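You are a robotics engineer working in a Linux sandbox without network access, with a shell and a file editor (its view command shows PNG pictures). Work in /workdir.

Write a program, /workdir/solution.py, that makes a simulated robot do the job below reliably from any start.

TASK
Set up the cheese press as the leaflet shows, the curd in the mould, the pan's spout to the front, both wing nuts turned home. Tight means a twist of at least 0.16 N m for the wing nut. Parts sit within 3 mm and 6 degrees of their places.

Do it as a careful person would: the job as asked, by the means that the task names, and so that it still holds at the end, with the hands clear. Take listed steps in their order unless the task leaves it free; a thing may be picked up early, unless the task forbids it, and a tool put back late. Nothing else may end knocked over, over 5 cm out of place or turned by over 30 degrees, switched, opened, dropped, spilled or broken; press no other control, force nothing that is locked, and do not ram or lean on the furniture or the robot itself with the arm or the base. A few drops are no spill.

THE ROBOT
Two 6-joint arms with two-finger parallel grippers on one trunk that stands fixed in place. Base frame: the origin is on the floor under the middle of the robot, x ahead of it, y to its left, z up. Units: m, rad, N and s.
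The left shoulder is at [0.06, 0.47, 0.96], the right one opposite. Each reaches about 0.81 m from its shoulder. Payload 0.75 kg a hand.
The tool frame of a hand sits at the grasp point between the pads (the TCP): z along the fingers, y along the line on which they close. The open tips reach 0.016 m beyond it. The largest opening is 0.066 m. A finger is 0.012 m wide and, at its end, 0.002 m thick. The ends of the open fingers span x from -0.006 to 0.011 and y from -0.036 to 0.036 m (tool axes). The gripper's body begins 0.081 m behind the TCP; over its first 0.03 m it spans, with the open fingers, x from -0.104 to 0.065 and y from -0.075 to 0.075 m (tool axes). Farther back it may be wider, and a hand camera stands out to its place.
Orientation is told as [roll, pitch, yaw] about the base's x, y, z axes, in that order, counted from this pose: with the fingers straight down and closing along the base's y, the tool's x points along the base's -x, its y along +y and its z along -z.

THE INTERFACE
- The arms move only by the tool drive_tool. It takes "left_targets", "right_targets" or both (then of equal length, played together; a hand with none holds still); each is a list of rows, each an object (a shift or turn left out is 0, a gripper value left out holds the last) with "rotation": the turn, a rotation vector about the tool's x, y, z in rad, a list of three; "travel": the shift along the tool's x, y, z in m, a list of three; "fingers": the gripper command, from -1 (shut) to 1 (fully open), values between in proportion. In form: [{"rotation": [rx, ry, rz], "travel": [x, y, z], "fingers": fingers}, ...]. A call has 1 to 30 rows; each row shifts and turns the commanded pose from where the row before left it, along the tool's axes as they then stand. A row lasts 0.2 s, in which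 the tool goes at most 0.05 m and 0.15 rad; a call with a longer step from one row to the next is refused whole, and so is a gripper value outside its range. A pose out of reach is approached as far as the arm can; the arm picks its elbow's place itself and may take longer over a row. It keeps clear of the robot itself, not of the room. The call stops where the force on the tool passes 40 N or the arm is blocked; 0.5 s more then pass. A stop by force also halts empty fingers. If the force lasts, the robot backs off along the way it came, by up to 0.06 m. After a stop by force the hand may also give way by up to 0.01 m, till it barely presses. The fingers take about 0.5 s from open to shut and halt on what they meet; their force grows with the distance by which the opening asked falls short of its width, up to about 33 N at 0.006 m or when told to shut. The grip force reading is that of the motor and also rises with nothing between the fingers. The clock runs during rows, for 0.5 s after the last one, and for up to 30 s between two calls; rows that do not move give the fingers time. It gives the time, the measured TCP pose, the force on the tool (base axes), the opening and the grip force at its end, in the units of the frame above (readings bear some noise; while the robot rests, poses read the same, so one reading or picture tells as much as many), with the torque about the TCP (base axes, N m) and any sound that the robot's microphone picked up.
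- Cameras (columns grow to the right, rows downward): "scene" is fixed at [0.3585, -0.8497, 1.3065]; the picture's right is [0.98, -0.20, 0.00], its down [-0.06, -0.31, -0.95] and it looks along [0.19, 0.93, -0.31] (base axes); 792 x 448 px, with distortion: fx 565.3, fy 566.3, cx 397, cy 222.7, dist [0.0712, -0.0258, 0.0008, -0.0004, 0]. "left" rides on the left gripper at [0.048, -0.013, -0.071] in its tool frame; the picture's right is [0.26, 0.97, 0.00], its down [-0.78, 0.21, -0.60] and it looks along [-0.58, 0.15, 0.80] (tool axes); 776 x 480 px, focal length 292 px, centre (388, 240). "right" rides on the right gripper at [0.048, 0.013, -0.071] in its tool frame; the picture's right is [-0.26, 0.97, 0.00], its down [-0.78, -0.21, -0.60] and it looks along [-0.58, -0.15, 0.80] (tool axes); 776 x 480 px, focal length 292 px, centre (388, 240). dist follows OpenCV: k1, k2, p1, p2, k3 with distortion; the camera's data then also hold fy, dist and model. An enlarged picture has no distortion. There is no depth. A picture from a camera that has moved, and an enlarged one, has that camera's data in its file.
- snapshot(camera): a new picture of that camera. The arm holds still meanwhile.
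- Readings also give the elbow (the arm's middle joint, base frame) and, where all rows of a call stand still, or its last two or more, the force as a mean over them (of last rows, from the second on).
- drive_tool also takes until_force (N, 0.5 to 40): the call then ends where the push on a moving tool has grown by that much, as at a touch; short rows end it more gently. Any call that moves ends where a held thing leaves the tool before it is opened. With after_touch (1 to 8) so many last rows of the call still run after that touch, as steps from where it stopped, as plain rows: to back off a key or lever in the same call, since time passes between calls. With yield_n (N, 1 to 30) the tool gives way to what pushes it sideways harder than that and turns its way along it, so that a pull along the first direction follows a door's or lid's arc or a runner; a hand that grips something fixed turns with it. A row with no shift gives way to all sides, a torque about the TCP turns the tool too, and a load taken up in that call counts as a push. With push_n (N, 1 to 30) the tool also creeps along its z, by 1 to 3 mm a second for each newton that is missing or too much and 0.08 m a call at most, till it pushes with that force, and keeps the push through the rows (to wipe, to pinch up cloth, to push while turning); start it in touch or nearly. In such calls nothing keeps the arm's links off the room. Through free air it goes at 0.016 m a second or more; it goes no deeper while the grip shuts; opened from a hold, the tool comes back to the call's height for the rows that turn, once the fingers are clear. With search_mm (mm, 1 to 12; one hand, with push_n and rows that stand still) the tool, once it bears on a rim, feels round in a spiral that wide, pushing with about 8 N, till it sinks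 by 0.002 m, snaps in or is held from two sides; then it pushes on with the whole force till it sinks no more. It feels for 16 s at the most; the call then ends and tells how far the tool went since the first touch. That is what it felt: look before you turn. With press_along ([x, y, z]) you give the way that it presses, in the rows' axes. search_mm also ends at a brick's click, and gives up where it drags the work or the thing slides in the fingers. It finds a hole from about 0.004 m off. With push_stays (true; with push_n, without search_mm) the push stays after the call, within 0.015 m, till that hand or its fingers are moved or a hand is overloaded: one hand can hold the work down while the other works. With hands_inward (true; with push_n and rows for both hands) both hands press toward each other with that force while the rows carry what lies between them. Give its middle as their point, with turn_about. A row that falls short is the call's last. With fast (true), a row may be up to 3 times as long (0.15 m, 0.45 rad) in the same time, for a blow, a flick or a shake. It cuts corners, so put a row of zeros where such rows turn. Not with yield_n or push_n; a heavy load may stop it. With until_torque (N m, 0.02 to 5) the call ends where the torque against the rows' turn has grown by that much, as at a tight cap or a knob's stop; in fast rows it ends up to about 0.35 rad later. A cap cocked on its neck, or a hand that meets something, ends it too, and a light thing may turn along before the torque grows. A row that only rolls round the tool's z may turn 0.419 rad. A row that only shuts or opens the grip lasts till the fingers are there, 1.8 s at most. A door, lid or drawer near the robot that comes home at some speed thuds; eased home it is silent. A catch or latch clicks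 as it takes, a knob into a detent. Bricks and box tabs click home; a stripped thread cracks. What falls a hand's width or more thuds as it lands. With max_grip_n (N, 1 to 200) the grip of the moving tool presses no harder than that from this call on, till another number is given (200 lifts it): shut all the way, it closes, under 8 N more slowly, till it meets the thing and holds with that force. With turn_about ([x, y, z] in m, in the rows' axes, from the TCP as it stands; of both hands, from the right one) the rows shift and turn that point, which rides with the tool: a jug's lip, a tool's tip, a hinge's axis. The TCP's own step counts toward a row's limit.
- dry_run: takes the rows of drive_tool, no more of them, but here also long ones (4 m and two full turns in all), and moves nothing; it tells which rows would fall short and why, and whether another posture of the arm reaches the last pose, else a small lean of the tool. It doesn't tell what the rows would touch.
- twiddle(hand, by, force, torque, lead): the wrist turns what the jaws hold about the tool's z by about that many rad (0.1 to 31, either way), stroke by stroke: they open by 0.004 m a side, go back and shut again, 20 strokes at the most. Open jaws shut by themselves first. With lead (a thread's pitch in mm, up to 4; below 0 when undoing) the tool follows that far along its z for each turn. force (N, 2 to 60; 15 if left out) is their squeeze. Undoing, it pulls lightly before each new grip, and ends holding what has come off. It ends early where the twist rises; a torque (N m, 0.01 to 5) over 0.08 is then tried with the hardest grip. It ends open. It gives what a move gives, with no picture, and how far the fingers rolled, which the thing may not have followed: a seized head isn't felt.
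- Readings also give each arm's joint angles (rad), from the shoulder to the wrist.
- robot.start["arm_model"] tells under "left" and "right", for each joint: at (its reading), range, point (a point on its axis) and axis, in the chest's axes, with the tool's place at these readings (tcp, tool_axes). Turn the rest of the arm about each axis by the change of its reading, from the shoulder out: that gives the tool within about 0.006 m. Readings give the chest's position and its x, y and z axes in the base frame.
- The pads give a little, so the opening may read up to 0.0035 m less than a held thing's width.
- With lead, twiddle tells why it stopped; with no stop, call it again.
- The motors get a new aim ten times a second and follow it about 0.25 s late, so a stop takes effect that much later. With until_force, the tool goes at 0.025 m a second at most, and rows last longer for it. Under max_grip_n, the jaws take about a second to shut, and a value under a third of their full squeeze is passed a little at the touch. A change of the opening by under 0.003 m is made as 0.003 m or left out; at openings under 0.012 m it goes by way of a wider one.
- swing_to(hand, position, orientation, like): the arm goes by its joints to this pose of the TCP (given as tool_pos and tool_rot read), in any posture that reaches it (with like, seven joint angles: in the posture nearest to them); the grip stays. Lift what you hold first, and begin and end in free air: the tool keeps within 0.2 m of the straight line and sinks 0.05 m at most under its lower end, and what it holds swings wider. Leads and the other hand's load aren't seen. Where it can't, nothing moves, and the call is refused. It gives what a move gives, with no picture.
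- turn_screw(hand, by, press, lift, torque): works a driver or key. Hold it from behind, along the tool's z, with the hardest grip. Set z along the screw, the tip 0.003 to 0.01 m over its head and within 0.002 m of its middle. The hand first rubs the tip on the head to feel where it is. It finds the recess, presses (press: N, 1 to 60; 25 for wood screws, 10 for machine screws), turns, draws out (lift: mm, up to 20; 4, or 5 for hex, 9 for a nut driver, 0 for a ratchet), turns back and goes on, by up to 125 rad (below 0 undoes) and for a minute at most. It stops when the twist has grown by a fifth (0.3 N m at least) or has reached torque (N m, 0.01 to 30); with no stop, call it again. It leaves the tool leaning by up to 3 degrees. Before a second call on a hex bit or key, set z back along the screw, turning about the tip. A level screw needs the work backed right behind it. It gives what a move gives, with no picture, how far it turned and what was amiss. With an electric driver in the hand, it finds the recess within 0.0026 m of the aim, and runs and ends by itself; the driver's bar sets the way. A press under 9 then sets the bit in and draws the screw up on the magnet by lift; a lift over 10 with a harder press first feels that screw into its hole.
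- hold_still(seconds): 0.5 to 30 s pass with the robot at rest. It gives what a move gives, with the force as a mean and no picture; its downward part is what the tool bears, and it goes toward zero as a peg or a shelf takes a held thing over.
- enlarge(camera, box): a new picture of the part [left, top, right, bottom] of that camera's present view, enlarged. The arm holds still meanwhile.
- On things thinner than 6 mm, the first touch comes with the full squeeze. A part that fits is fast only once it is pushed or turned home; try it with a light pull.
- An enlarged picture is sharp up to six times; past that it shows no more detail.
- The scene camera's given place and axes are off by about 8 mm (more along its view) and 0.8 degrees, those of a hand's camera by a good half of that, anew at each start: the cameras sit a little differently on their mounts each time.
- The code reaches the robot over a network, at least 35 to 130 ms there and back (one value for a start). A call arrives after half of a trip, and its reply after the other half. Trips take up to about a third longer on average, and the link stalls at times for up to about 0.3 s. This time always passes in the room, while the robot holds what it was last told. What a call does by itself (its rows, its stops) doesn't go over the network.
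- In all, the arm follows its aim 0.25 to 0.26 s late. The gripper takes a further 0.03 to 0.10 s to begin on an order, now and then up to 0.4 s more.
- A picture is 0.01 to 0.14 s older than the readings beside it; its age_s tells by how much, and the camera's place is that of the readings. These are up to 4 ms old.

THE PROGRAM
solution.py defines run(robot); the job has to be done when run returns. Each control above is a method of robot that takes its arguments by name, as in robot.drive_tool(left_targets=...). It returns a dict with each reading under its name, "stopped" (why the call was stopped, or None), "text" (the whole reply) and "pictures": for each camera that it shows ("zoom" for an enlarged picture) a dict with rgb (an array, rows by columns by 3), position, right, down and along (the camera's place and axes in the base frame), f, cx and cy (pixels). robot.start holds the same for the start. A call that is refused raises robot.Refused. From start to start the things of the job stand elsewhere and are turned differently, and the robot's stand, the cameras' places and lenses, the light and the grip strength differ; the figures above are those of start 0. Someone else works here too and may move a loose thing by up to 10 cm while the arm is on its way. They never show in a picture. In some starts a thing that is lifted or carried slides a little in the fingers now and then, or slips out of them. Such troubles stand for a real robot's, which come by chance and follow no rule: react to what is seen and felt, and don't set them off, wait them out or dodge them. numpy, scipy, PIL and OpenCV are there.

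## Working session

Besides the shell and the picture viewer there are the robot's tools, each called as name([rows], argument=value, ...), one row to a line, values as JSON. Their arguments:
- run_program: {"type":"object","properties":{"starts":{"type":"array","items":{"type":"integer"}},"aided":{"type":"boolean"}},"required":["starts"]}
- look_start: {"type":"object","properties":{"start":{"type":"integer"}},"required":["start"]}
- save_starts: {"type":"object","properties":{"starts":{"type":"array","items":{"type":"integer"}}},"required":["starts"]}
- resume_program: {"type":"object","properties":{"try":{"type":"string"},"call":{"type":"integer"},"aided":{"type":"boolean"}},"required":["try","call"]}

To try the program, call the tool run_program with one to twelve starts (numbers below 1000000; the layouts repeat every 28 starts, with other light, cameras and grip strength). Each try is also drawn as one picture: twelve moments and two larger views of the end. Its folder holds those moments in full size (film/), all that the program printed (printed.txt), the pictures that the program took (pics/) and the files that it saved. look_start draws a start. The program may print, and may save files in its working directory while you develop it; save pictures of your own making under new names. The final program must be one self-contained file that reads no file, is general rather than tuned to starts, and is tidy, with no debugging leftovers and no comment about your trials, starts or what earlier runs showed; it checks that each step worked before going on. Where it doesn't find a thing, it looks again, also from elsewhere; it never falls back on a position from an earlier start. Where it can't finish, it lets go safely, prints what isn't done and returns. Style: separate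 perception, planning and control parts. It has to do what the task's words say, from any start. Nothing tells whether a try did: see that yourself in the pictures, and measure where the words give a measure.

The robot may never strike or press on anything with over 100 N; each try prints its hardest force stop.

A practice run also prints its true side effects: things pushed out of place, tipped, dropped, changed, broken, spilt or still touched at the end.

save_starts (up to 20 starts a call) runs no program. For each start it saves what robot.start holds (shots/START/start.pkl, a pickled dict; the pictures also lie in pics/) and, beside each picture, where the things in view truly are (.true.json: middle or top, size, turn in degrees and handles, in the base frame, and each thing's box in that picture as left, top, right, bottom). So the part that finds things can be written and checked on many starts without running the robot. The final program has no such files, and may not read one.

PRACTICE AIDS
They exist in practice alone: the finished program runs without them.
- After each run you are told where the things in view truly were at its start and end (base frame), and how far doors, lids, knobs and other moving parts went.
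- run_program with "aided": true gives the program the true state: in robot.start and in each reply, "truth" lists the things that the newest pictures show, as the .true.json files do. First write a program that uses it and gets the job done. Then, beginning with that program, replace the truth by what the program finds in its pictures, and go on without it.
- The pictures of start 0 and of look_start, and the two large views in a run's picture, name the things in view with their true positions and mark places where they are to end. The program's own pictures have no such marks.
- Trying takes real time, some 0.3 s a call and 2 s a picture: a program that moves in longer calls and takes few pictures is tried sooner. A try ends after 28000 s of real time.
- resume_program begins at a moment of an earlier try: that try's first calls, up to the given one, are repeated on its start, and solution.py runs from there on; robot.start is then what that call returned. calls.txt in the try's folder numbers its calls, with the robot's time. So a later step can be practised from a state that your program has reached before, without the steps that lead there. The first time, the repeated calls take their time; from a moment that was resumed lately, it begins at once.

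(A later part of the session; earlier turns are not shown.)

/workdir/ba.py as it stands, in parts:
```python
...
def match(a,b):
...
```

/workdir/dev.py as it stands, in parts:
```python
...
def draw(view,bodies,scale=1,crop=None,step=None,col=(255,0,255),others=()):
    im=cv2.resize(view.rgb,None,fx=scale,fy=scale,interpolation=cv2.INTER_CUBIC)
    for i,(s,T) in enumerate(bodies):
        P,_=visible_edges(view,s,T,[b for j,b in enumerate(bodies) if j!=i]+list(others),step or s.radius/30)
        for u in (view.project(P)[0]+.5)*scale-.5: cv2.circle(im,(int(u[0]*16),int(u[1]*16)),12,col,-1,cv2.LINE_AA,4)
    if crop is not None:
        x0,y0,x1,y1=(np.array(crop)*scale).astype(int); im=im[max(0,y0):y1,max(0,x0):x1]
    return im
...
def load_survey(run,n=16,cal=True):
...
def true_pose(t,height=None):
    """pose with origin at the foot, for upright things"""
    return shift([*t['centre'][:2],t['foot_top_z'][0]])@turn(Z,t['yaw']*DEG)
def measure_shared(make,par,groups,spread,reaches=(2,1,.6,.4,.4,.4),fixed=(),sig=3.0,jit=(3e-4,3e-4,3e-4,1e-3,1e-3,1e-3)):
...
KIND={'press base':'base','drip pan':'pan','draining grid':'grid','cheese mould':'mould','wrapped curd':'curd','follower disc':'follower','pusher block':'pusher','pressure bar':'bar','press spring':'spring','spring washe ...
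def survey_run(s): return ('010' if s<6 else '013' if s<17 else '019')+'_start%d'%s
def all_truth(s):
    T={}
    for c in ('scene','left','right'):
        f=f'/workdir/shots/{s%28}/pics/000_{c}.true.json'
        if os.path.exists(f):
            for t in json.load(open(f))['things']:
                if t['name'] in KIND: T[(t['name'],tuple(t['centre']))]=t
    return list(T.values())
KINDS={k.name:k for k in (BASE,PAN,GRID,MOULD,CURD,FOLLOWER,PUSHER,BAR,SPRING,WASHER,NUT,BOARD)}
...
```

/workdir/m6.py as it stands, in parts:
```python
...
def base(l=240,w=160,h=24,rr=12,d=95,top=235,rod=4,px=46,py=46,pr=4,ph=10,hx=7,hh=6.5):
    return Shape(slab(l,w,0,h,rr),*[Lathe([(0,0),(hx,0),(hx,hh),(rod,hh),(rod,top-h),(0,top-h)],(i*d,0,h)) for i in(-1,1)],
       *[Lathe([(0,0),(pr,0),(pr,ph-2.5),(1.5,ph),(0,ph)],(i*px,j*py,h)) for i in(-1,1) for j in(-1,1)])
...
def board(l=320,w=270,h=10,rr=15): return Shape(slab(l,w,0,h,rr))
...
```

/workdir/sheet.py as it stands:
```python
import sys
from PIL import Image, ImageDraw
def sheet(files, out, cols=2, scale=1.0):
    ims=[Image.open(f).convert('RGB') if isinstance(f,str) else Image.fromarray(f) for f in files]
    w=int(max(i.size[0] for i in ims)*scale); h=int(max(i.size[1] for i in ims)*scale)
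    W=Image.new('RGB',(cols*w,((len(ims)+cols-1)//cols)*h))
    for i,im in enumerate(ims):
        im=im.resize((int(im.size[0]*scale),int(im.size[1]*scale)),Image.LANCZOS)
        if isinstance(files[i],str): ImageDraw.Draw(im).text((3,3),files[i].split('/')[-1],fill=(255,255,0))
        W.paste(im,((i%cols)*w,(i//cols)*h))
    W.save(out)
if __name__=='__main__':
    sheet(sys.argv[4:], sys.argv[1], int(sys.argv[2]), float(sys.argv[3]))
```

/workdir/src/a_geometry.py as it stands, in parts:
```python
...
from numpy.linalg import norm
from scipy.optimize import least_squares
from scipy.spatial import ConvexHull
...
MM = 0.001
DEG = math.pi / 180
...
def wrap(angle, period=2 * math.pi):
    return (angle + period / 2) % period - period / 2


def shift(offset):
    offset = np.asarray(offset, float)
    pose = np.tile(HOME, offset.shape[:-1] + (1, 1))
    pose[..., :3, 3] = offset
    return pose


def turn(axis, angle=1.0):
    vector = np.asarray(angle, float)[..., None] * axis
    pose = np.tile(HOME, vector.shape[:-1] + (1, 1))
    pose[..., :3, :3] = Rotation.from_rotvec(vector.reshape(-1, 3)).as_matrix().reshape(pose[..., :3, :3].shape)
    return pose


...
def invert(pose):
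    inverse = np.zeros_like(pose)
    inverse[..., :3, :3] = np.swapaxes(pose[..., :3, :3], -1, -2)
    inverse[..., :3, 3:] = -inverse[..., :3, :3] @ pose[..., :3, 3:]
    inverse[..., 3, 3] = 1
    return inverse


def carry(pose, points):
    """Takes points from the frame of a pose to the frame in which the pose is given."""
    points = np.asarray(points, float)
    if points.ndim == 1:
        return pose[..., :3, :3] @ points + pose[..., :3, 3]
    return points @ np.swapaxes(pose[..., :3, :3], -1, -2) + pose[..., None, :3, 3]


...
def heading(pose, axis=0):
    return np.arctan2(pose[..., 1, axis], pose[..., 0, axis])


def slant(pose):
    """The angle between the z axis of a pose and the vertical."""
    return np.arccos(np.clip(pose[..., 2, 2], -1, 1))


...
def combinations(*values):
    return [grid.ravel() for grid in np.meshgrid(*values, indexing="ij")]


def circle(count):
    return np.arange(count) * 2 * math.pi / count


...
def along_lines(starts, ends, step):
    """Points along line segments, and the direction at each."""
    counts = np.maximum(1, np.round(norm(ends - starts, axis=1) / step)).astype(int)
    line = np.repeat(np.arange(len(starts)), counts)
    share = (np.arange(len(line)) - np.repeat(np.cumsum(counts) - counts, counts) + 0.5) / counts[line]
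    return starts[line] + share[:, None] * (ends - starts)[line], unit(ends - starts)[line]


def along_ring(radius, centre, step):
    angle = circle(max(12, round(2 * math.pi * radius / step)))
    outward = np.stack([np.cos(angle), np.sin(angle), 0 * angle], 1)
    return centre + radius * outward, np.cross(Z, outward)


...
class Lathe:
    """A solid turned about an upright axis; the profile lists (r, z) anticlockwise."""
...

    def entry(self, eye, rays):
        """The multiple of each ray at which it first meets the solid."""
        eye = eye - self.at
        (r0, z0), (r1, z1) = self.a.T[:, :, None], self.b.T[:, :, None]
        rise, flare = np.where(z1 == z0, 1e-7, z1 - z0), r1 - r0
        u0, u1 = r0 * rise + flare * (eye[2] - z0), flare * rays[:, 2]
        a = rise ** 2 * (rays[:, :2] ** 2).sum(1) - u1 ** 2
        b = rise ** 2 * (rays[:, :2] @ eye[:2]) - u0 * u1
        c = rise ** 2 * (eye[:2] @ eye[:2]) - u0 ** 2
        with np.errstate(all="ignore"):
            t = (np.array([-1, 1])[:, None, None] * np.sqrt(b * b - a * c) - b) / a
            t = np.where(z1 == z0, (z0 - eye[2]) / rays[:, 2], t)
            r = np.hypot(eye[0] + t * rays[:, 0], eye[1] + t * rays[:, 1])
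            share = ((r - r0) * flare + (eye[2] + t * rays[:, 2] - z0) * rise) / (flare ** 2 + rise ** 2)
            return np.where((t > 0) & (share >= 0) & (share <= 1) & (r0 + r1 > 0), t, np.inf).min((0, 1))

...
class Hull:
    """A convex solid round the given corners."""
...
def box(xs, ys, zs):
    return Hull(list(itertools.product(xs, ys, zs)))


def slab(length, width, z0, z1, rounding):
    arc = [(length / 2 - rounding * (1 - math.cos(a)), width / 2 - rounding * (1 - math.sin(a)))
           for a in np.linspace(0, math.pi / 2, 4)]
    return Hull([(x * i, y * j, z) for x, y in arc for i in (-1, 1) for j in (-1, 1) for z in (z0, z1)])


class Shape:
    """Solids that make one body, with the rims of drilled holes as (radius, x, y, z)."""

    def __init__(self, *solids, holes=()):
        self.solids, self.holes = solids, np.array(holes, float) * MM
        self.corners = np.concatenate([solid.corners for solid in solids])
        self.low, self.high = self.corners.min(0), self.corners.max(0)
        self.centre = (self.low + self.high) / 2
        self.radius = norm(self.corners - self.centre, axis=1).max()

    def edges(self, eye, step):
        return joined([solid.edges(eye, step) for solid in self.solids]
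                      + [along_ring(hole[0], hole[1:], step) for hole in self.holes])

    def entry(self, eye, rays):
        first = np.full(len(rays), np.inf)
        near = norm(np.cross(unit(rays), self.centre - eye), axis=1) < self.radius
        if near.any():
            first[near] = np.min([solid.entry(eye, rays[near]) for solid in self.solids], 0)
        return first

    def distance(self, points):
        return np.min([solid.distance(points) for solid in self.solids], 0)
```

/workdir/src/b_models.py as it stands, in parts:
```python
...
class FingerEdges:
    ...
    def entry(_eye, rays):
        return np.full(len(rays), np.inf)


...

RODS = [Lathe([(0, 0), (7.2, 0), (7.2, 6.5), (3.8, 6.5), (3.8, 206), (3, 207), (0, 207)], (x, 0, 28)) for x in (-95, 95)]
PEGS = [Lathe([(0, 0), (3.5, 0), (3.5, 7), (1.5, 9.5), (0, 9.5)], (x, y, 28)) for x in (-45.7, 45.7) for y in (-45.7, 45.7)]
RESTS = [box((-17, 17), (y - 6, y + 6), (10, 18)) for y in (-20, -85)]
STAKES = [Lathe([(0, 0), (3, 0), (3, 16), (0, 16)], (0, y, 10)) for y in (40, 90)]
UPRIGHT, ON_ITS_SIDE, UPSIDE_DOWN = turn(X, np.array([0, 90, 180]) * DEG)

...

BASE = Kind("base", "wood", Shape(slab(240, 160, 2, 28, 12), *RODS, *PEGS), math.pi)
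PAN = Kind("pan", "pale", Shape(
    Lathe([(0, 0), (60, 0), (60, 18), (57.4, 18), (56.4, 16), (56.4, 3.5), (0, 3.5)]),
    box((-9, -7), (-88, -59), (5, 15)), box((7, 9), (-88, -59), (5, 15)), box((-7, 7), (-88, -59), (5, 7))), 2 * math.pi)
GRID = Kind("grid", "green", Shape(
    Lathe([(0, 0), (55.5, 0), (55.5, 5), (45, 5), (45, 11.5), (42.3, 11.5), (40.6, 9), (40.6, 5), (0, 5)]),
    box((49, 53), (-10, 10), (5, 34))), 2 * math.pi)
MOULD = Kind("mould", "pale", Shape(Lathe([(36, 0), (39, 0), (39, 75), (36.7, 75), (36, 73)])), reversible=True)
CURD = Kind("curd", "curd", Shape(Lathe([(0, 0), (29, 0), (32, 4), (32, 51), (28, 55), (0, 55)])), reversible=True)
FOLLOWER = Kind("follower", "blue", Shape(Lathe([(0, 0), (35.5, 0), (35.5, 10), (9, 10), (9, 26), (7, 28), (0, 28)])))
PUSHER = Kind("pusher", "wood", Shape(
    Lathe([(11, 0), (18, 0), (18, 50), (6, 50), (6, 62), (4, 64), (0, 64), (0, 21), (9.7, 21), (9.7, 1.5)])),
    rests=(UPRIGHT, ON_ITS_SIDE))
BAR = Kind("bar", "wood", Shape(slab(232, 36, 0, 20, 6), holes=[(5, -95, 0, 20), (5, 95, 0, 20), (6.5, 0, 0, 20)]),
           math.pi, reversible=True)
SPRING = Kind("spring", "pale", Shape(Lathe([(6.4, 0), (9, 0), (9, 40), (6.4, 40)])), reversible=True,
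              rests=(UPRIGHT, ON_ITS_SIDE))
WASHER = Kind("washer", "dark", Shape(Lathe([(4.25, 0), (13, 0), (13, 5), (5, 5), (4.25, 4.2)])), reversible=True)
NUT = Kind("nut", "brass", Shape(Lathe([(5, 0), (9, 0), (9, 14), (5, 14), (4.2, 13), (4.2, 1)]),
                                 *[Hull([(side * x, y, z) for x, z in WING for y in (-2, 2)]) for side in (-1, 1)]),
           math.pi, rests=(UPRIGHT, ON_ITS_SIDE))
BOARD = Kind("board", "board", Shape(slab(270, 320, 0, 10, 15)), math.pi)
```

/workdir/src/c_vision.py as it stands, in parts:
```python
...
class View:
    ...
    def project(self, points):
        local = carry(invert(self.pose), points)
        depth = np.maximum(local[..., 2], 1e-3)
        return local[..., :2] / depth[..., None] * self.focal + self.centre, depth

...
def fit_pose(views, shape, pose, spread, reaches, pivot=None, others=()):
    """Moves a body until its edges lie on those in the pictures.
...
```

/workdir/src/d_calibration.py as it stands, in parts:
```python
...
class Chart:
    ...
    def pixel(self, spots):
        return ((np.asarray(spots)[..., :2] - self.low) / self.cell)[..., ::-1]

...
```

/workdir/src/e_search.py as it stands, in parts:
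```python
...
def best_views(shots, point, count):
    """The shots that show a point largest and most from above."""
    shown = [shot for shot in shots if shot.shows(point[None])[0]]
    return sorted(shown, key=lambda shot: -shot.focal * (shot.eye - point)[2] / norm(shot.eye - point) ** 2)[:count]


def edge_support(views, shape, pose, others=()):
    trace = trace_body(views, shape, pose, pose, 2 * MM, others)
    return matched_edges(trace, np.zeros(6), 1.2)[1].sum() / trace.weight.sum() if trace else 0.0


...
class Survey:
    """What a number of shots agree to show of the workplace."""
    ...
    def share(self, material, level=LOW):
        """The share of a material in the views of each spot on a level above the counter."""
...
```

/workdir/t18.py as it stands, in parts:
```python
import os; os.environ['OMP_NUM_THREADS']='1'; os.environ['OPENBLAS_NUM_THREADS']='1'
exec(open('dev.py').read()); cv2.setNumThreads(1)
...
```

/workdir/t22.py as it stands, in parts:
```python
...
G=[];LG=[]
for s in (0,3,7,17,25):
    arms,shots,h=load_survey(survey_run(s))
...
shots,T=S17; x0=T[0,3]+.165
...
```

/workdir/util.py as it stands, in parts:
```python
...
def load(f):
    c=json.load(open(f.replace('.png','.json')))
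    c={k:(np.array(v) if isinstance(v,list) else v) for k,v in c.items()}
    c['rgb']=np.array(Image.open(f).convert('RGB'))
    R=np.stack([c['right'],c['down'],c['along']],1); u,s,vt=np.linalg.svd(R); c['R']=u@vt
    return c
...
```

View /tmp/s.png

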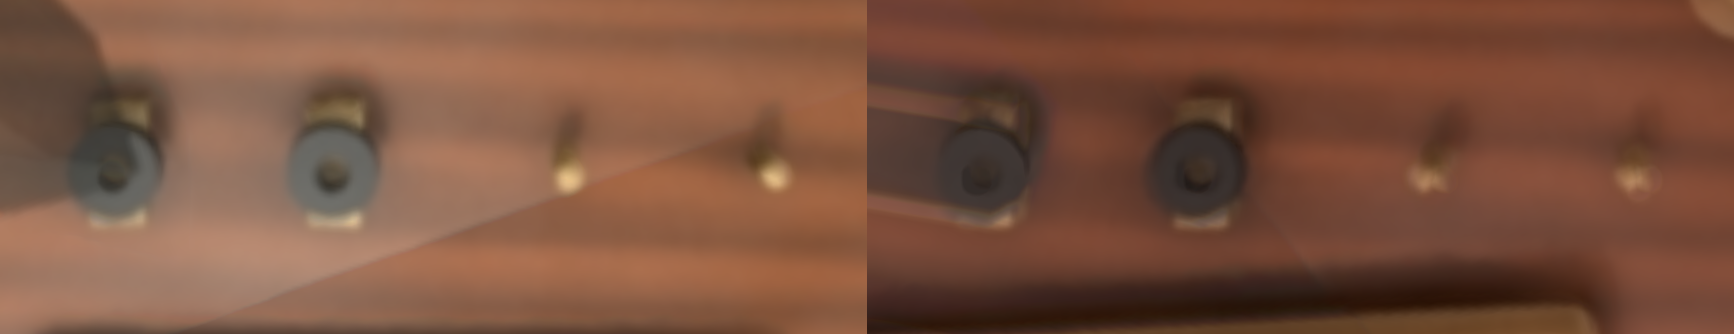

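```bash
cd /workdir && sed -i '/^measure_shared/d; s/for s in (0,3,7,17,25)/for s in (17,)/' t22.py && python3 t22.py 2>&1 | tail -1
python3 - <<'E'
s=open('/workdir/src/b_models.py').read()
s=s.replace('''RESTS = [box((-17, 17), (y - 6, y + 6), (10, 18)) for y in (-20, -85)]
STAKES = [Lathe([(0, 0), (3, 0), (3, 16), (0, 16)], (0, y, 10)) for y in (40, 90)]
''','''RESTS = Shape(*[box((-18, 18), (y - 8, y + 8), (10, 18)) for y in (-20, -85)])
STAKES = Shape(*[Lathe([(0, 0), (3.5, 0), (3.5, 16), (0, 16)], (0, y, 10)) for y in (50, 110)])
''')
s=s.replace('''(36, 73)])), reversible=True)''','''(36, 73)])),
             rests=(UPRIGHT, ON_ITS_SIDE))''').replace('''(0, 55)])), reversible=True)''','''(0, 55)])), reversible=True,
            rests=(UPRIGHT, ON_ITS_SIDE))''')
open('/workdir/src/b_models.py','w').write(s)
E
cat > src/f_world.py <<'E'


# ---- What is known of the workplace ------------------------------------------------------

@dataclass(eq=False)
class Thing:
    kind: Kind
    pose: np.ndarray

    @property
    def body(self):
        return self.kind.shape, self.pose

    @property
    def centre(self):
        return carry(self.pose, self.kind.shape.centre)

    @property
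    def corners(self):
        return carry(self.pose, self.kind.shape.corners)

    def distance(self, points):
        return self.kind.shape.distance(carry(invert(self.pose), points))


class World:
    """The counter, the things on it and the backdrop: the leaflet and whatever else stands behind the work."""
    BACKDROP_SLOPE = 0.4

    def __init__(self, height):
        self.height, self.things, self.fixtures = height, [], []
        self.chart, self.backdrop = None, None

    def all(self, kind):
        return [thing for thing in self.things if thing.kind is kind]

    def bodies(self, without=()):
        return [thing.body for thing in self.things if thing not in without] + self.fixtures

    def ground(self, point):
        """The height of the counter, board or rest under a point."""
        above = np.array([*point[:2], self.height + 1])
        floors = [board.body for board in self.all(BOARD)] + [body for body in self.fixtures if body[0] is RESTS]
        return above[2] - min([1] + [shape.entry(carry(invert(pose), above), -pose[None, 2, :3])[0] for shape, pose in floors])

    def room_behind(self, points):
        """How far points are from the backdrop."""
        sheared = points[:, :2] - np.outer(points[:, 2] - self.height, [self.BACKDROP_SLOPE, 0])
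        return map_coordinates(self.backdrop, self.chart.pixel(sheared).T[::-1], order=1, mode="nearest")

    def has_room_for(self, thing):
        """Whether a thing could be there: near the boards, before the backdrop and in no other thing."""
        centre = thing.centre[None]
        others = [other for other in self.things if other.kind is not BOARD]
        if any(norm(other.centre - centre) < 12 * MM or other.distance(centre)[0] < 3 * MM for other in others):
            return False
        if self.backdrop is None:
            return centre[0, 0] < 0.7
        return self.room_behind(centre)[0] > 0 and min(board.distance(centre)[0] for board in self.all(BOARD)) < 0.2

    def chart_backdrop(self, survey):
        self.chart = survey.chart
        spots = np.dstack([self.chart.spots, np.full(self.chart.spots.shape[:2], self.height + 5 * MM)])
        known = np.min([thing.distance(spots.reshape(-1, 3)) for thing in self.things], 0).reshape(spots.shape[:2]) < 8 * MM
        behind = spots[..., 0] > min(board.centre[0] for board in self.all(BOARD)) + 0.135
        beside = spots[..., 1] < min(board.corners[:, 1].min() for board in self.all(BOARD)) - 0.07
        foreign = (survey.share("dark", 0) < 0.25) & behind & ~beside & ~known
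        foreign = np.maximum.accumulate(cv2.morphologyEx(np.uint8(foreign), cv2.MORPH_OPEN, np.ones((15, 15))), 0)
        self.backdrop = (distance_transform_edt(1 - foreign) - distance_transform_edt(foreign)) * self.chart.cell

    def chart_fixtures(self, survey):
        """One of the boards carries two rests and two stakes."""
        wood = survey.share("wood", 20 * MM)
        marks = np.array([solid.corners.mean(0) for solid in STAKES.solids + RESTS.solids])
        marks = np.r_[marks[:2], marks[2:] + 16 * MM * X, marks[2:] - 16 * MM * X]
        poses = [board.pose @ turn(Z, angle) for board in self.all(BOARD) for angle in (0, math.pi)]
        pose = max(poses, key=lambda pose: np.median(map_coordinates(wood, survey.chart.pixel(carry(pose, marks)).T[::-1])))
        self.fixtures = [(RESTS, pose), (STAKES, pose)]


def measure_afresh(world, shots, kind, pose):
    """Fits a thing from a rough guess; returns it with the share of its edges that were found."""
    shape, centre = kind.shape, carry(pose, kind.shape.centre)
    pose = shift((world.ground(centre) - world.height) * Z) @ pose
    foot = np.array([*centre[:2], world.ground(centre) + 0.01])
    views, others = best_views(shots, foot, 5), world.bodies(world.all(BOARD))
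    edgy = len({round(world.ground(centre + 0.04 * np.array([math.cos(a), math.sin(a), 0])), 2) for a in circle(8)}) > 1
    tilt = 8 * DEG if edgy and kind not in (BASE, BOARD) else 1 * DEG
    spread = np.r_[6 * MM, 6 * MM, 3 * MM if edgy else 1 * MM, tilt, tilt, 10 * DEG]
    if slant(pose) > 1:
        spread[3:5] = 10 * DEG
    pose, support = fit_pose(views, shape, pose, spread, np.array([10, 5, 3]) * MM, others=others)
    if kind.period == 2 * math.pi:
        pose = max(pose @ turn(Z, circle(40)), key=lambda turned: edge_support(views, shape, turned, others))
    pose, support = fit_pose(views, shape, pose, spread / 2, np.array([4, 2, 1.5]) * MM, others=others)
    return Thing(kind, pose), support


def search(world, survey, kind, tries):
    """The best supported things of a kind that the survey shows, apart from those known."""
    guesses = [(score, pose) for score, pose in sorted(survey.guesses(kind), key=lambda guess: -guess[0])
               if world.has_room_for(Thing(kind, pose))]
    return [(*measure_afresh(world, survey.shots, kind, pose), score) for score, pose in guesses[:tries]]
E
sed -i 's/^from scipy.optimize import least_squares/from scipy.ndimage import distance_transform_edt, map_coordinates\nfrom scipy.sparse.csgraph import dijkstra/' src/a_geometry.py
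cat > t23.py <<'E'
import os; os.environ['OMP_NUM_THREADS']='1'; os.environ['OPENBLAS_NUM_THREADS']='1'
exec(open('dev.py').read()); cv2.setNumThreads(1)
for s in map(int,sys.argv[1:]):
    arms,shots,h=load_survey(survey_run(s)); t0=time.time(); S=Survey(shots,h); TT=all_truth(s); o=[]; W=World(h); log=[]
    for k,n,tries in ((BOARD,2,3),(BASE,1,2),(GRID,1,2),(FOLLOWER,1,2),(PAN,1,3),(CURD,1,4),(BAR,1,3),(MOULD,1,6),(NUT,2,8),(PUSHER,1,8),(WASHER,2,5),(SPRING,2,30)):
        F=search(W,S,k,tries); tt=[t for t in TT if KIND[t['name']]==k.name]; r=[]; ok=np.zeros(len(F),bool)
        for t in tt:
            m=np.array([norm(f[0].centre[:2]-t['centre'][:2])<(.028 if s==9 else .016) and abs(min(slant(f[0].pose)/DEG,180-slant(f[0].pose)/DEG)-t['tilt'])<20 for f in F]); ok|=m
            if m.any():
                i=max(np.flatnonzero(m),key=lambda i:F[i][1]); f=F[i]; r.append('%d:%.2f'%(i,f[1])); W.things.append(f[0])
                if t['tilt']<45 and abs(slant(f[0].pose)/DEG-t['tilt'])>3: r[-1]+='(t%d/%d)'%(slant(f[0].pose)/DEG,t['tilt'])
                if t['tilt']<45 and k.period and k is not BOARD and abs(wrap(heading(f[0].pose)-t['yaw']*DEG,k.period))>4*DEG: r[-1]+='(YAW%d)'%(wrap(heading(f[0].pose)-t['yaw']*DEG,k.period)/DEG)
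            else: r.append('MISS')
        if k is BOARD and len(W.things)<2: W.things=[f[0] for f in F[:2]]
        log+=[(k.name,f[0].pose,f[1],f[2],x) for f,x in zip(F,ok)]
        o.append(k.name[:3]+' '+','.join(r)+'/%.2f'%max([f[1] for f,x in zip(F,ok) if not x]+[0]))
        if k is BASE: W.chart_fixtures(S); W.chart_backdrop(S)
    pickle.dump((h,[(t.kind.name,t.pose) for t in W.things],W.fixtures[0][1],W.backdrop,log),open('/tmp/w%d.pkl'%s,'wb'))
    print(s,'%.0fs'%(time.time()-t0),' '.join(o).replace('0.','.'),flush=True)
E
time (python3 t23.py 8 9 17 19 > /tmp/c1.txt & python3 t23.py 24 14 5 23 > /tmp/c2.txt; wait); cat /tmp/c1.txt /tmp/c2.txt | sort -n
```

```text
[(np.float32(0.0022045544), np.float64(-0.008), 31), (np.float32(0.0026936913), np.float64(-0.004), 29), (np.float32(0.0036753255), np.float64(0.0), 29), (np.float32(0.004065703), np.float64(-0.012), 33)]
5 63s boa 0:.77,1:.73/.24 bas 0:.66/.20 gri 0:.57/.00 fol 0:.63/.00 pan 0:.56/.15 cur 0:.61/.23 bar 0:.72/.30 mou 0:.58/.26 nut 0:.55,1:.44/.29 pus 0:.60/.20 was 1:.67,0:.64/.23 spr 0:.63,3:.59/.52
8 63s boa 0:.80,1:.64/.00 bas 0:.67/.07 gri 0:.61/.00 fol 0:.67/.00 pan 0:.55/.13 cur 0:.58/.24 bar 0:.84/.10 mou 1:.57/.58 nut 1:.63,0:.61/.27 pus 0:.65/.13 was 1:.68,0:.67/.20 spr 0:.65,MISS/.36
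9 56s boa 0:.64,1:.63/.14 bas 0:.66/.19 gri 0:.59/.00 fol 0:.58/.00 pan 0:.56/.16 cur 0:.52/.23 bar 0:.82/.10 mou 1:.58/.24 nut 1:.51,0:.62/.31 pus 0:.53/.19 was 1:.68,0:.66/.21 spr 2:.59,0:.66/.36
14 61s boa 1:.62,0:.78/.21 bas 0:.61/.08 gri 0:.48/.00 fol 0:.54/.00 pan 0:.46/.15 cur 0:.55/.31 bar 0:.78/.17 mou 0:.52/.26 nut 3:.42,0:.54/.25 pus 0:.61/.16 was 1:.58,0:.60/.32 spr 5:.54,1:.45/.49
17 65s boa 0:.84,1:.76/.17 bas 0:.69/.20 gri 0:.62/.00 fol 0:.72/.00 pan 0:.61/.17 cur 0:.62/.27 bar 0:.88/.16 mou 1:.65/.32 nut 1:.62,0:.56/.29 pus 0:.66/.19 was 1:.73(t4/0),0:.69(t3/0)/.23 spr 16:.52,1:.72/.43
19 64s boa 1:.62/.81 bas 0:.69/.09 gri 0:.60/.00 fol 0:.41(t0/15)/.00 pan 0:.56/.13 cur 0:.57/.24 bar 0:.75/.12 mou 0:.59/.23 nut 1:.57,0:.69/.35 pus 0:.67/.17 was 1:.64,0:.67/.21 spr 11:.56,7:.67/.70
23 67s boa 1:.67,0:.55(t3/0)/.09 bas 0:.65/.18 gri 0:.49/.00 fol 0:.58/.00 pan 0:.49/.14 cur 0:.55/.25 bar 0:.68/.09 mou 1:.52/.30 nut 0:.62,1:.57/.29 pus 0:.61/.17 was 0:.61(t3/0),1:.69(t4/0)/.20 spr 1:.60,0:.53/.32
24 67s boa 1:.67,0:.79/.30 bas 0:.65/.19 gri 0:.66/.00 fol 0:.71/.00 pan 0:.61/.15 cur 0:.65/.22 bar 0:.75/.08 mou 1:.59/.34 nut 0:.61,1:.53/.25 pus 0:.63/.17 was 0:.62,1:.61/.30 spr 1:.44,0:.62/.36
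real	4m20.880s
user	8m8.174s
sys	0m16.449s
```

```bash
cd /workdir && cat > t24.py <<'E'
exec(open('dev.py').read())
I=[]
for a in sys.argv[1:]:
    s,k,th=a.split(':'); s=int(s); arms,shots,h=load_survey(survey_run(s)); h,things,fx,bd,log=pickle.load(open('/tmp/w%d.pkl'%s,'rb')); sh=KINDS[k].shape; seen=[]
    L=[l for l in log if l[0]==k and l[2]>float(th)]
    if th=='9': L=[(k,shift([*t['centre'][:2],t['foot_top_z'][0]]),0,0,0) for t in all_truth(s) if KIND[t['name']]==k and t['tilt']>45]
    for _,T,u,sc,ok in L:
        c=carry(T,sh.centre)
        for v in best_views(shots,c,3):
            p=v.project(c)[0]; r=sh.radius*1.8*v.focal/v.project(c)[1]; z=150/(2*r)
            im=draw(v,[(sh,T)],scale=z,crop=[*(p-r),*(p+r)],step=sh.radius/8); im=cv2.resize(im,(150,150)); cv2.putText(im,'%d %.2f %d t%d'%(s,u,ok,slant(T)/DEG),(2,12),0,.45,(255,255,0)); I.append(im)
sheet(I,'/tmp/s.png',12)
E
python3 t24.py 19:spring:.42 5:spring:.42 14:spring:.42 17:spring:.42 24:spring:.42 8:mould:.4 19:follower:.3 8:spring:9
```

```text
(no output)
```

View /tmp/s.png

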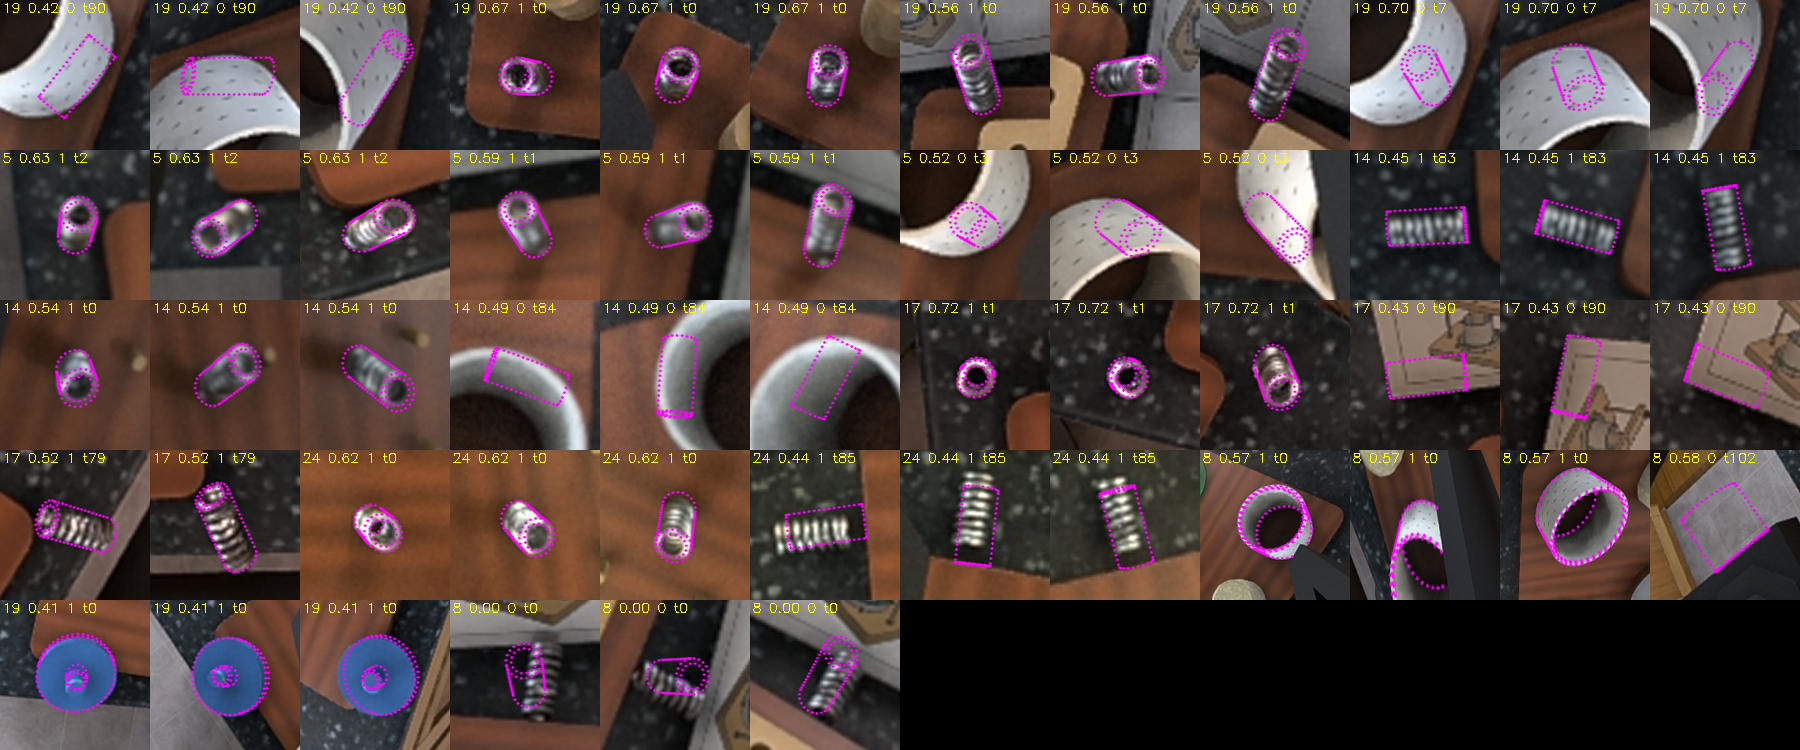

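```bash
cd /workdir && ls runs/007_start3/pics/*.png runs/009_start3/pics/*.png | sed 's#.*/runs/##' | tr '\n' ' ' | sed 's#runs/00._start3/pics/##g'; python3 sheet.py /tmp/s.png 8 0.3 $(ls runs/007_start3/pics/*zoom.png runs/009_start3/pics/*zoom.png)
```

```text
000_left.png 000_right.png 000_scene.png 003_right.png 005_right.png 008_right.png 010_right.png 012_right.png 014_right.png 018_left.png 020_left.png 022_left.png 025_left.png 027_left.png 029_left.png 031_left.png 032_zoom.png 035_left.png 036_zoom.png 038_left.png 039_zoom.png 040_zoom.png 042_left.png 043_zoom.png 044_zoom.png 047_left.png 048_zoom.png 050_left.png 051_zoom.png 055_left.png 056_zoom.png 059_right.png 060_zoom.png 063_right.png 064_zoom.png 066_right.png 067_zoom.png 070_right.png 071_zoom.png 075_right.png 076_zoom.png 077_zoom.png 081_right.png 082_zoom.png 000_left.png 000_right.png 000_scene.png 003_left.png 004_zoom.png 005_zoom.png 010_left.png 011_zoom.png 012_zoom.png 015_zoom.png 019_left.png 020_zoom.png 025_right.png 026_zoom.png 027_zoom.png 028_zoom.png 029_zoom.png 
```

View /tmp/s.png

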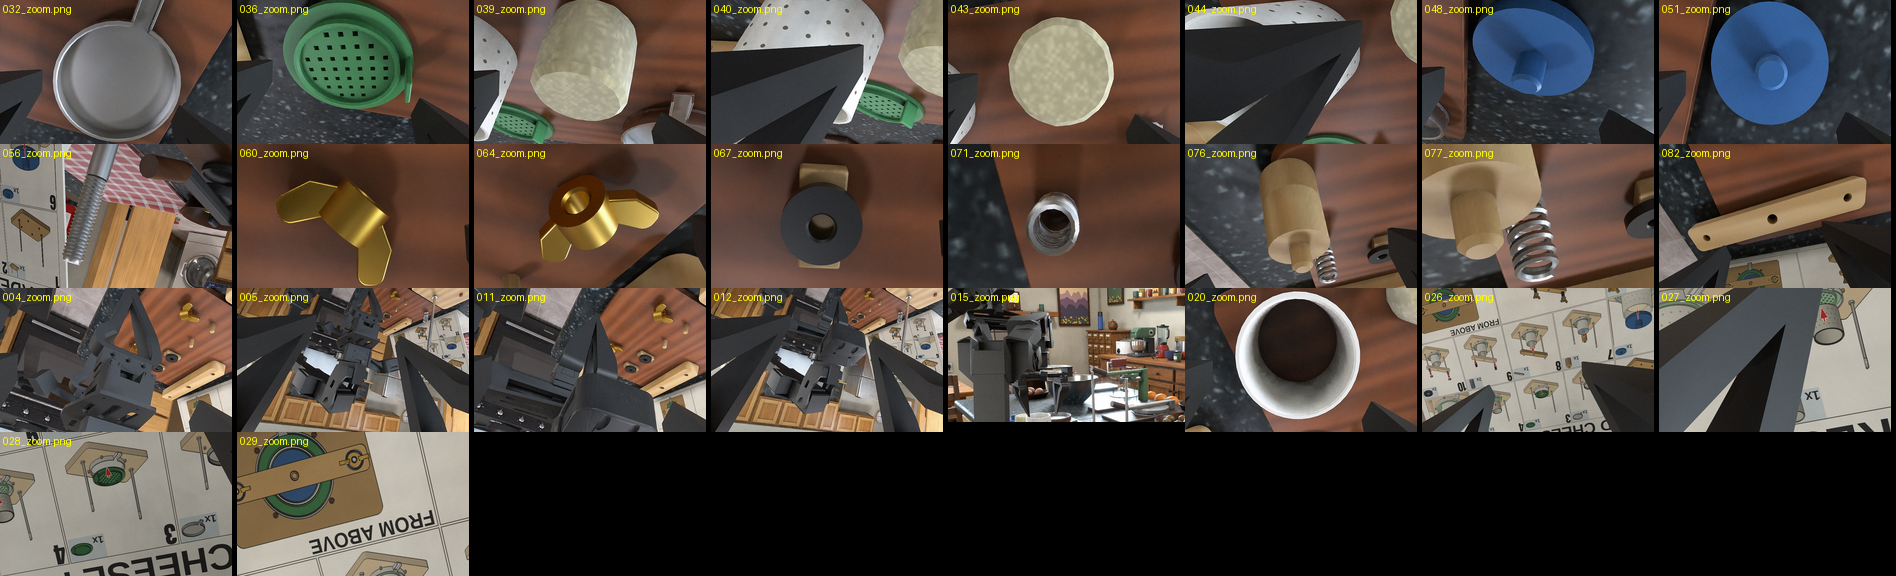

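```bash
cd /workdir && python3 - <<'E'
from PIL import Image
import numpy as np
from sheet import sheet
a=np.array(Image.open('runs/007_start3/pics/077_zoom.png').convert('RGB')); b=np.array(Image.open('runs/007_start3/pics/071_zoom.png').convert('RGB')); c=np.array(Image.open('runs/007_start3/pics/056_zoom.png').convert('RGB'))
import cv2
sheet([cv2.resize(a[160:480,220:540],(600,600),interpolation=cv2.INTER_CUBIC),cv2.resize(b[110:430,190:510],(600,600),interpolation=cv2.INTER_CUBIC),cv2.resize(c[0:480,100:580],(600,600),interpolation=cv2.INTER_CUBIC)],'/tmp/s.png',3)
E
```

```text
(no output)
```

View /tmp/s.png

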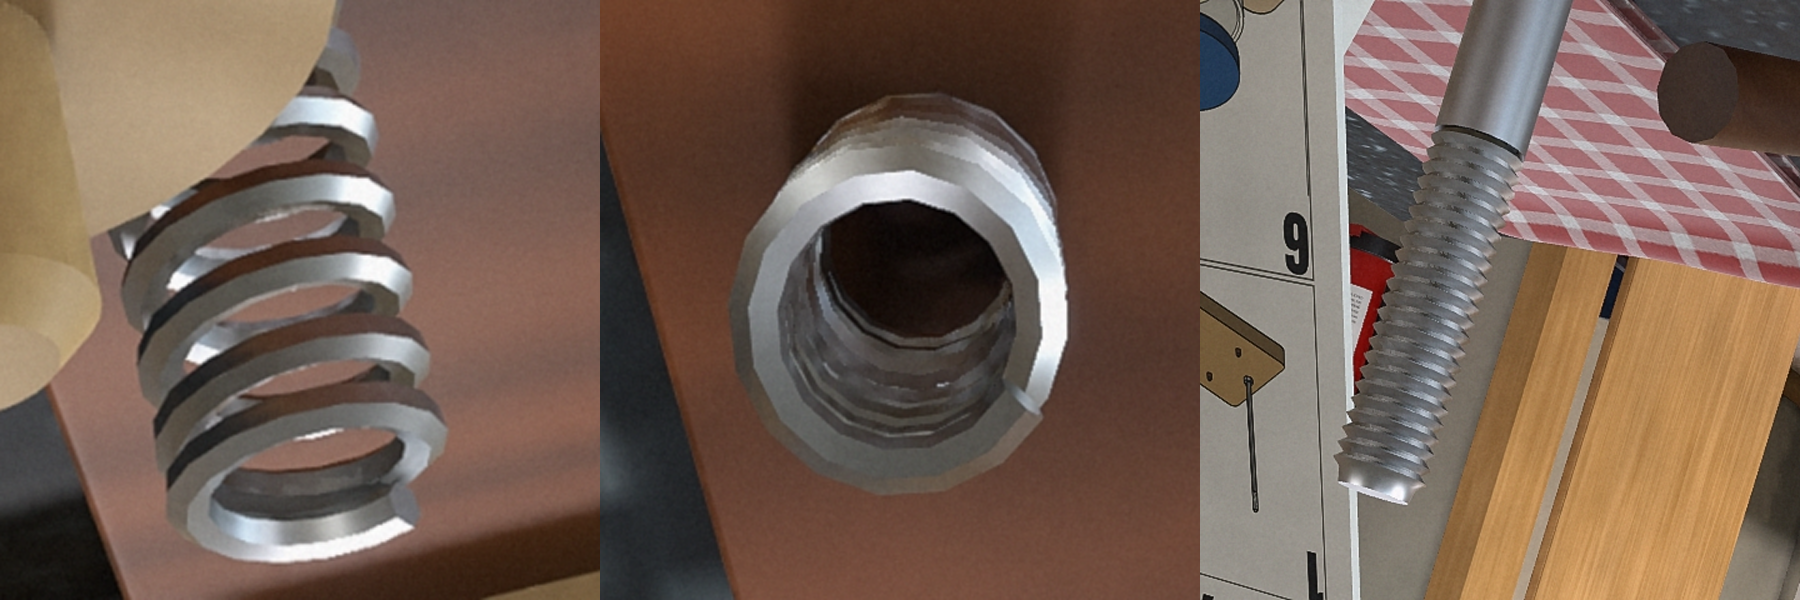

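```bash
cd /workdir && python3 - <<'E'
s=open('src/a_geometry.py').read()
s=s.replace('''    def entry(self, eye, rays):
        """The multiple of each ray at which it first meets the solid."""
''','''    def skin(self, step):
        """Points all over the surface."""
        profile = np.r_[self.a, along_lines(self.a, self.b, step)[0]]
        return np.concatenate([along_ring(r, self.at + z * Z, step)[0] for r, z in profile if r > 0])

    def entry(self, eye, rays):
        """The multiple of each ray at which it first meets the solid."""
''')
s=s.replace('''    def entry(self, eye, rays):
        speed = self.planes''','''    def skin(self, step):
        spans = zip(self.corners.min(0), self.corners.max(0))
        grid = np.stack(combinations(*[np.arange(low + step / 2, high, step) for low, high in spans]), 1)
        heights = grid @ self.planes[:, :3].T + self.planes[:, 3]
        near = (heights < 0).all(1)[:, None] & (heights > -step)
        faces = (grid[:, None] - heights[..., None] * self.planes[:, :3])[near]
        faces = faces[self.distance(faces) < 1e-6]
        return np.r_[self.corners, along_lines(self.ends[:, 0], self.ends[:, 1], step)[0], faces]

    def entry(self, eye, rays):
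        speed = self.planes''')
s=s.replace('''class Shape:
    """Solids that make''','''class Placed:
    """A solid or a shape at a pose."""

    def __init__(self, shape, pose):
        self.shape, self.pose, self.inverse = shape, pose, invert(pose)
        self.corners = carry(pose, shape.corners)

    def edges(self, eye, step):
        points, directions = self.shape.edges(carry(self.inverse, eye), step)
        return carry(self.pose, points), directions @ self.pose[:3, :3].T

    def entry(self, eye, rays):
        return self.shape.entry(carry(self.inverse, eye), rays @ self.pose[:3, :3])

    def distance(self, points):
        return self.shape.distance(carry(self.inverse, points))


class Shape:
    """Solids that make''')
s+='''
    def skin(self, step):
        return np.concatenate([solid.skin(step) for solid in self.solids])

    @functools.cached_property
    def hull(self):
        return Hull(self.corners / MM)
'''
open('src/a_geometry.py','w').write(s)
s=open('src/b_models.py').read()
s=s.replace("Lathe([(6.4, 0), (9, 0), (9, 40), (6.4, 40)])","Lathe([(6.3, 0.4), (8.7, 0.4), (8.7, 39.6), (6.3, 39.6)])")
s=s.replace('Shape(slab(240, 160, 2, 28, 12), *RODS','Shape(PLINTH, *RODS').replace("RODS = [Lathe","PLINTH = slab(240, 160, 2, 28, 12)\nRODS = [Lathe")
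open('src/b_models.py','w').write(s)
s=open('src/f_world.py').read()
a=s.index('    def ground(self, point):'); b=s.index('    def room_behind')
s=s[:a]+'''    def ground(self, points):
        """The height of the counter, board, rest or plinth under points."""
        points = np.atleast_2d(points)
        floors = [board.body for board in self.all(BOARD)] + [(PLINTH, base.pose) for base in self.all(BASE)]
        heights = np.full(len(points), self.height)
        for shape, pose in floors + [body for body in self.fixtures if body[0] is RESTS]:
            top = shape.corners[:, 2].max()
            probes = carry(invert(pose), points) * [1, 1, 0] + (top - MM) * Z
            heights = np.where(shape.distance(probes) < 0, np.maximum(heights, self.height + top), heights)
        return heights

'''+s[b:]
s=s.replace('''        others = [other for other in self.things if other.kind is not BOARD]
        if any(norm(other.centre - centre) < 12 * MM or other.distance(centre)[0] < 3 * MM for other in others):
            return False
''','''        for other in self.things:
            solid = {BOARD: None, BASE: PLINTH}.get(other.kind, other.kind.shape.hull)
            if solid and Placed(solid, other.pose).distance(centre)[0] < (-5 if other.kind is BASE else 6) * MM:
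                return False
''')
a=s.index('    pose = shift((world.ground(centre)'); b=s.index('    if kind.period == 2 * math.pi')
s=s[:a]+'''    ground = world.ground(centre)[0]
    pose = shift((ground - world.height) * Z) @ pose
    views, others = best_views(shots, np.array([*centre[:2], ground + 0.01]), 5), world.bodies(world.all(BOARD))
    propped = world.ground(carry(pose, shape.corners * 1.1)).max() > ground and kind not in (BASE, BOARD)
    tilt = 10 * DEG if propped or slant(pose) > 1 else 1 * DEG
    reach = np.clip(shape.radius / 4, 6 * MM, 12 * MM)
    spread = np.r_[reach / 2, reach / 2, 4 * MM if propped else 1 * MM, tilt, tilt, 10 * DEG]
    pose, support = fit_pose(views, shape, pose, spread, [reach, reach / 2, 3 * MM], others=others)
'''+s[b:]
open('src/f_world.py','w').write(s)
E
sed -i 's/(SPRING,2,30)/(SPRING,2,24)/' t23.py
(nohup python3 t23.py $(seq 0 2 27) > /tmp/d1.txt 2>&1 &) ; (nohup python3 t23.py $(seq 1 2 27) > /tmp/d2.txt 2>&1 &) ; sleep 100; cat /tmp/d1.txt /tmp/d2.txt; grep -h -i -E "short|stopped|keeps|refus" runs/01[4-8]_start7/calls.txt runs/00[789]*/calls.txt | cut -c1-250 | head
```

```text
0 66s boa 0:.80,1:.65/.00 bas 0:.70/.25 gri 0:.59/.00 fol 0:.68/.00 pan 0:.56/.13 cur 0:.56/.25 bar 0:.80/.14 mou 1:.57/.26 nut 0:.65,1:.56/.31 pus 0:.67/.16 was MISS,MISS/.22 spr 0:.64,2:.46/.29
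1 62s boa 0:.87,1:.69/.23 bas 0:.67/.13 gri 0:.59/.00 fol 0:.63/.00 pan 0:.57/.17 cur 0:.58/.25 bar 0:.88/.16 mou 3:.57/.60 nut 1:.52,0:.61/.25 pus 0:.68/.13 was 0:.72,1:.66/.24 spr 0:.68,1:.66/.38
```

```bash
cd /workdir && python3 - <<'E'
import pickle,glob,collections,re
C=collections.Counter()
for f in glob.glob('runs/*/log.pkl'):
    for e in pickle.load(open(f,'rb')):
        t=e.get('text','')
        for l in t.split('\n'):
            if not re.match(r'^(time_s|left_|right_|chest|truth)',l): C[e['name']+'| '+re.sub(r'-?\d+\.?\d*','#',l)[:260]]+=1
        if e.get('stopped'): C['STOPPED '+str(e['stopped'])[:200]]+=1
for k,v in C.most_common(25): print(v,k)
print(list(e.keys()))
E
```

```text
977 drive_tool| right joints allow a turn about the tool's z of: [#, #]
616 snapshot| taken
303 drive_tool| left joints allow a turn about the tool's z of: [#, #]
80 enlarge| # times; it has an f, cx and cy of its own
2 dry_run| right hand would fall short: row # (row #: joint # at its end (# is at the shoulder); short by # m and # rad; no clear posture reaches the last pose from here)
2 dry_run| every row is in reach
1 drive_tool| left hand out of reach, approached as far as the arm can: row # (row #: joint # at its end (# is at the shoulder); short by # m and # rad)
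['stopped', 'text', 'time_s', 'left_tool_pos', 'left_tool_rot', 'left_force', 'left_moment', 'left_width', 'left_finger_force', 'left_joint angles', 'left_elbow', 'right_tool_pos', 'right_tool_rot', 'right_force', 'right_moment', 'right_width', 'right_finger_force', 'right_joint angles', 'right_elbow', "left joints allow a turn about the tool's z of", 'chest position', 'chest axes', 'pictures', 'n', 'name', 'kw', 'real', 'wall']
```

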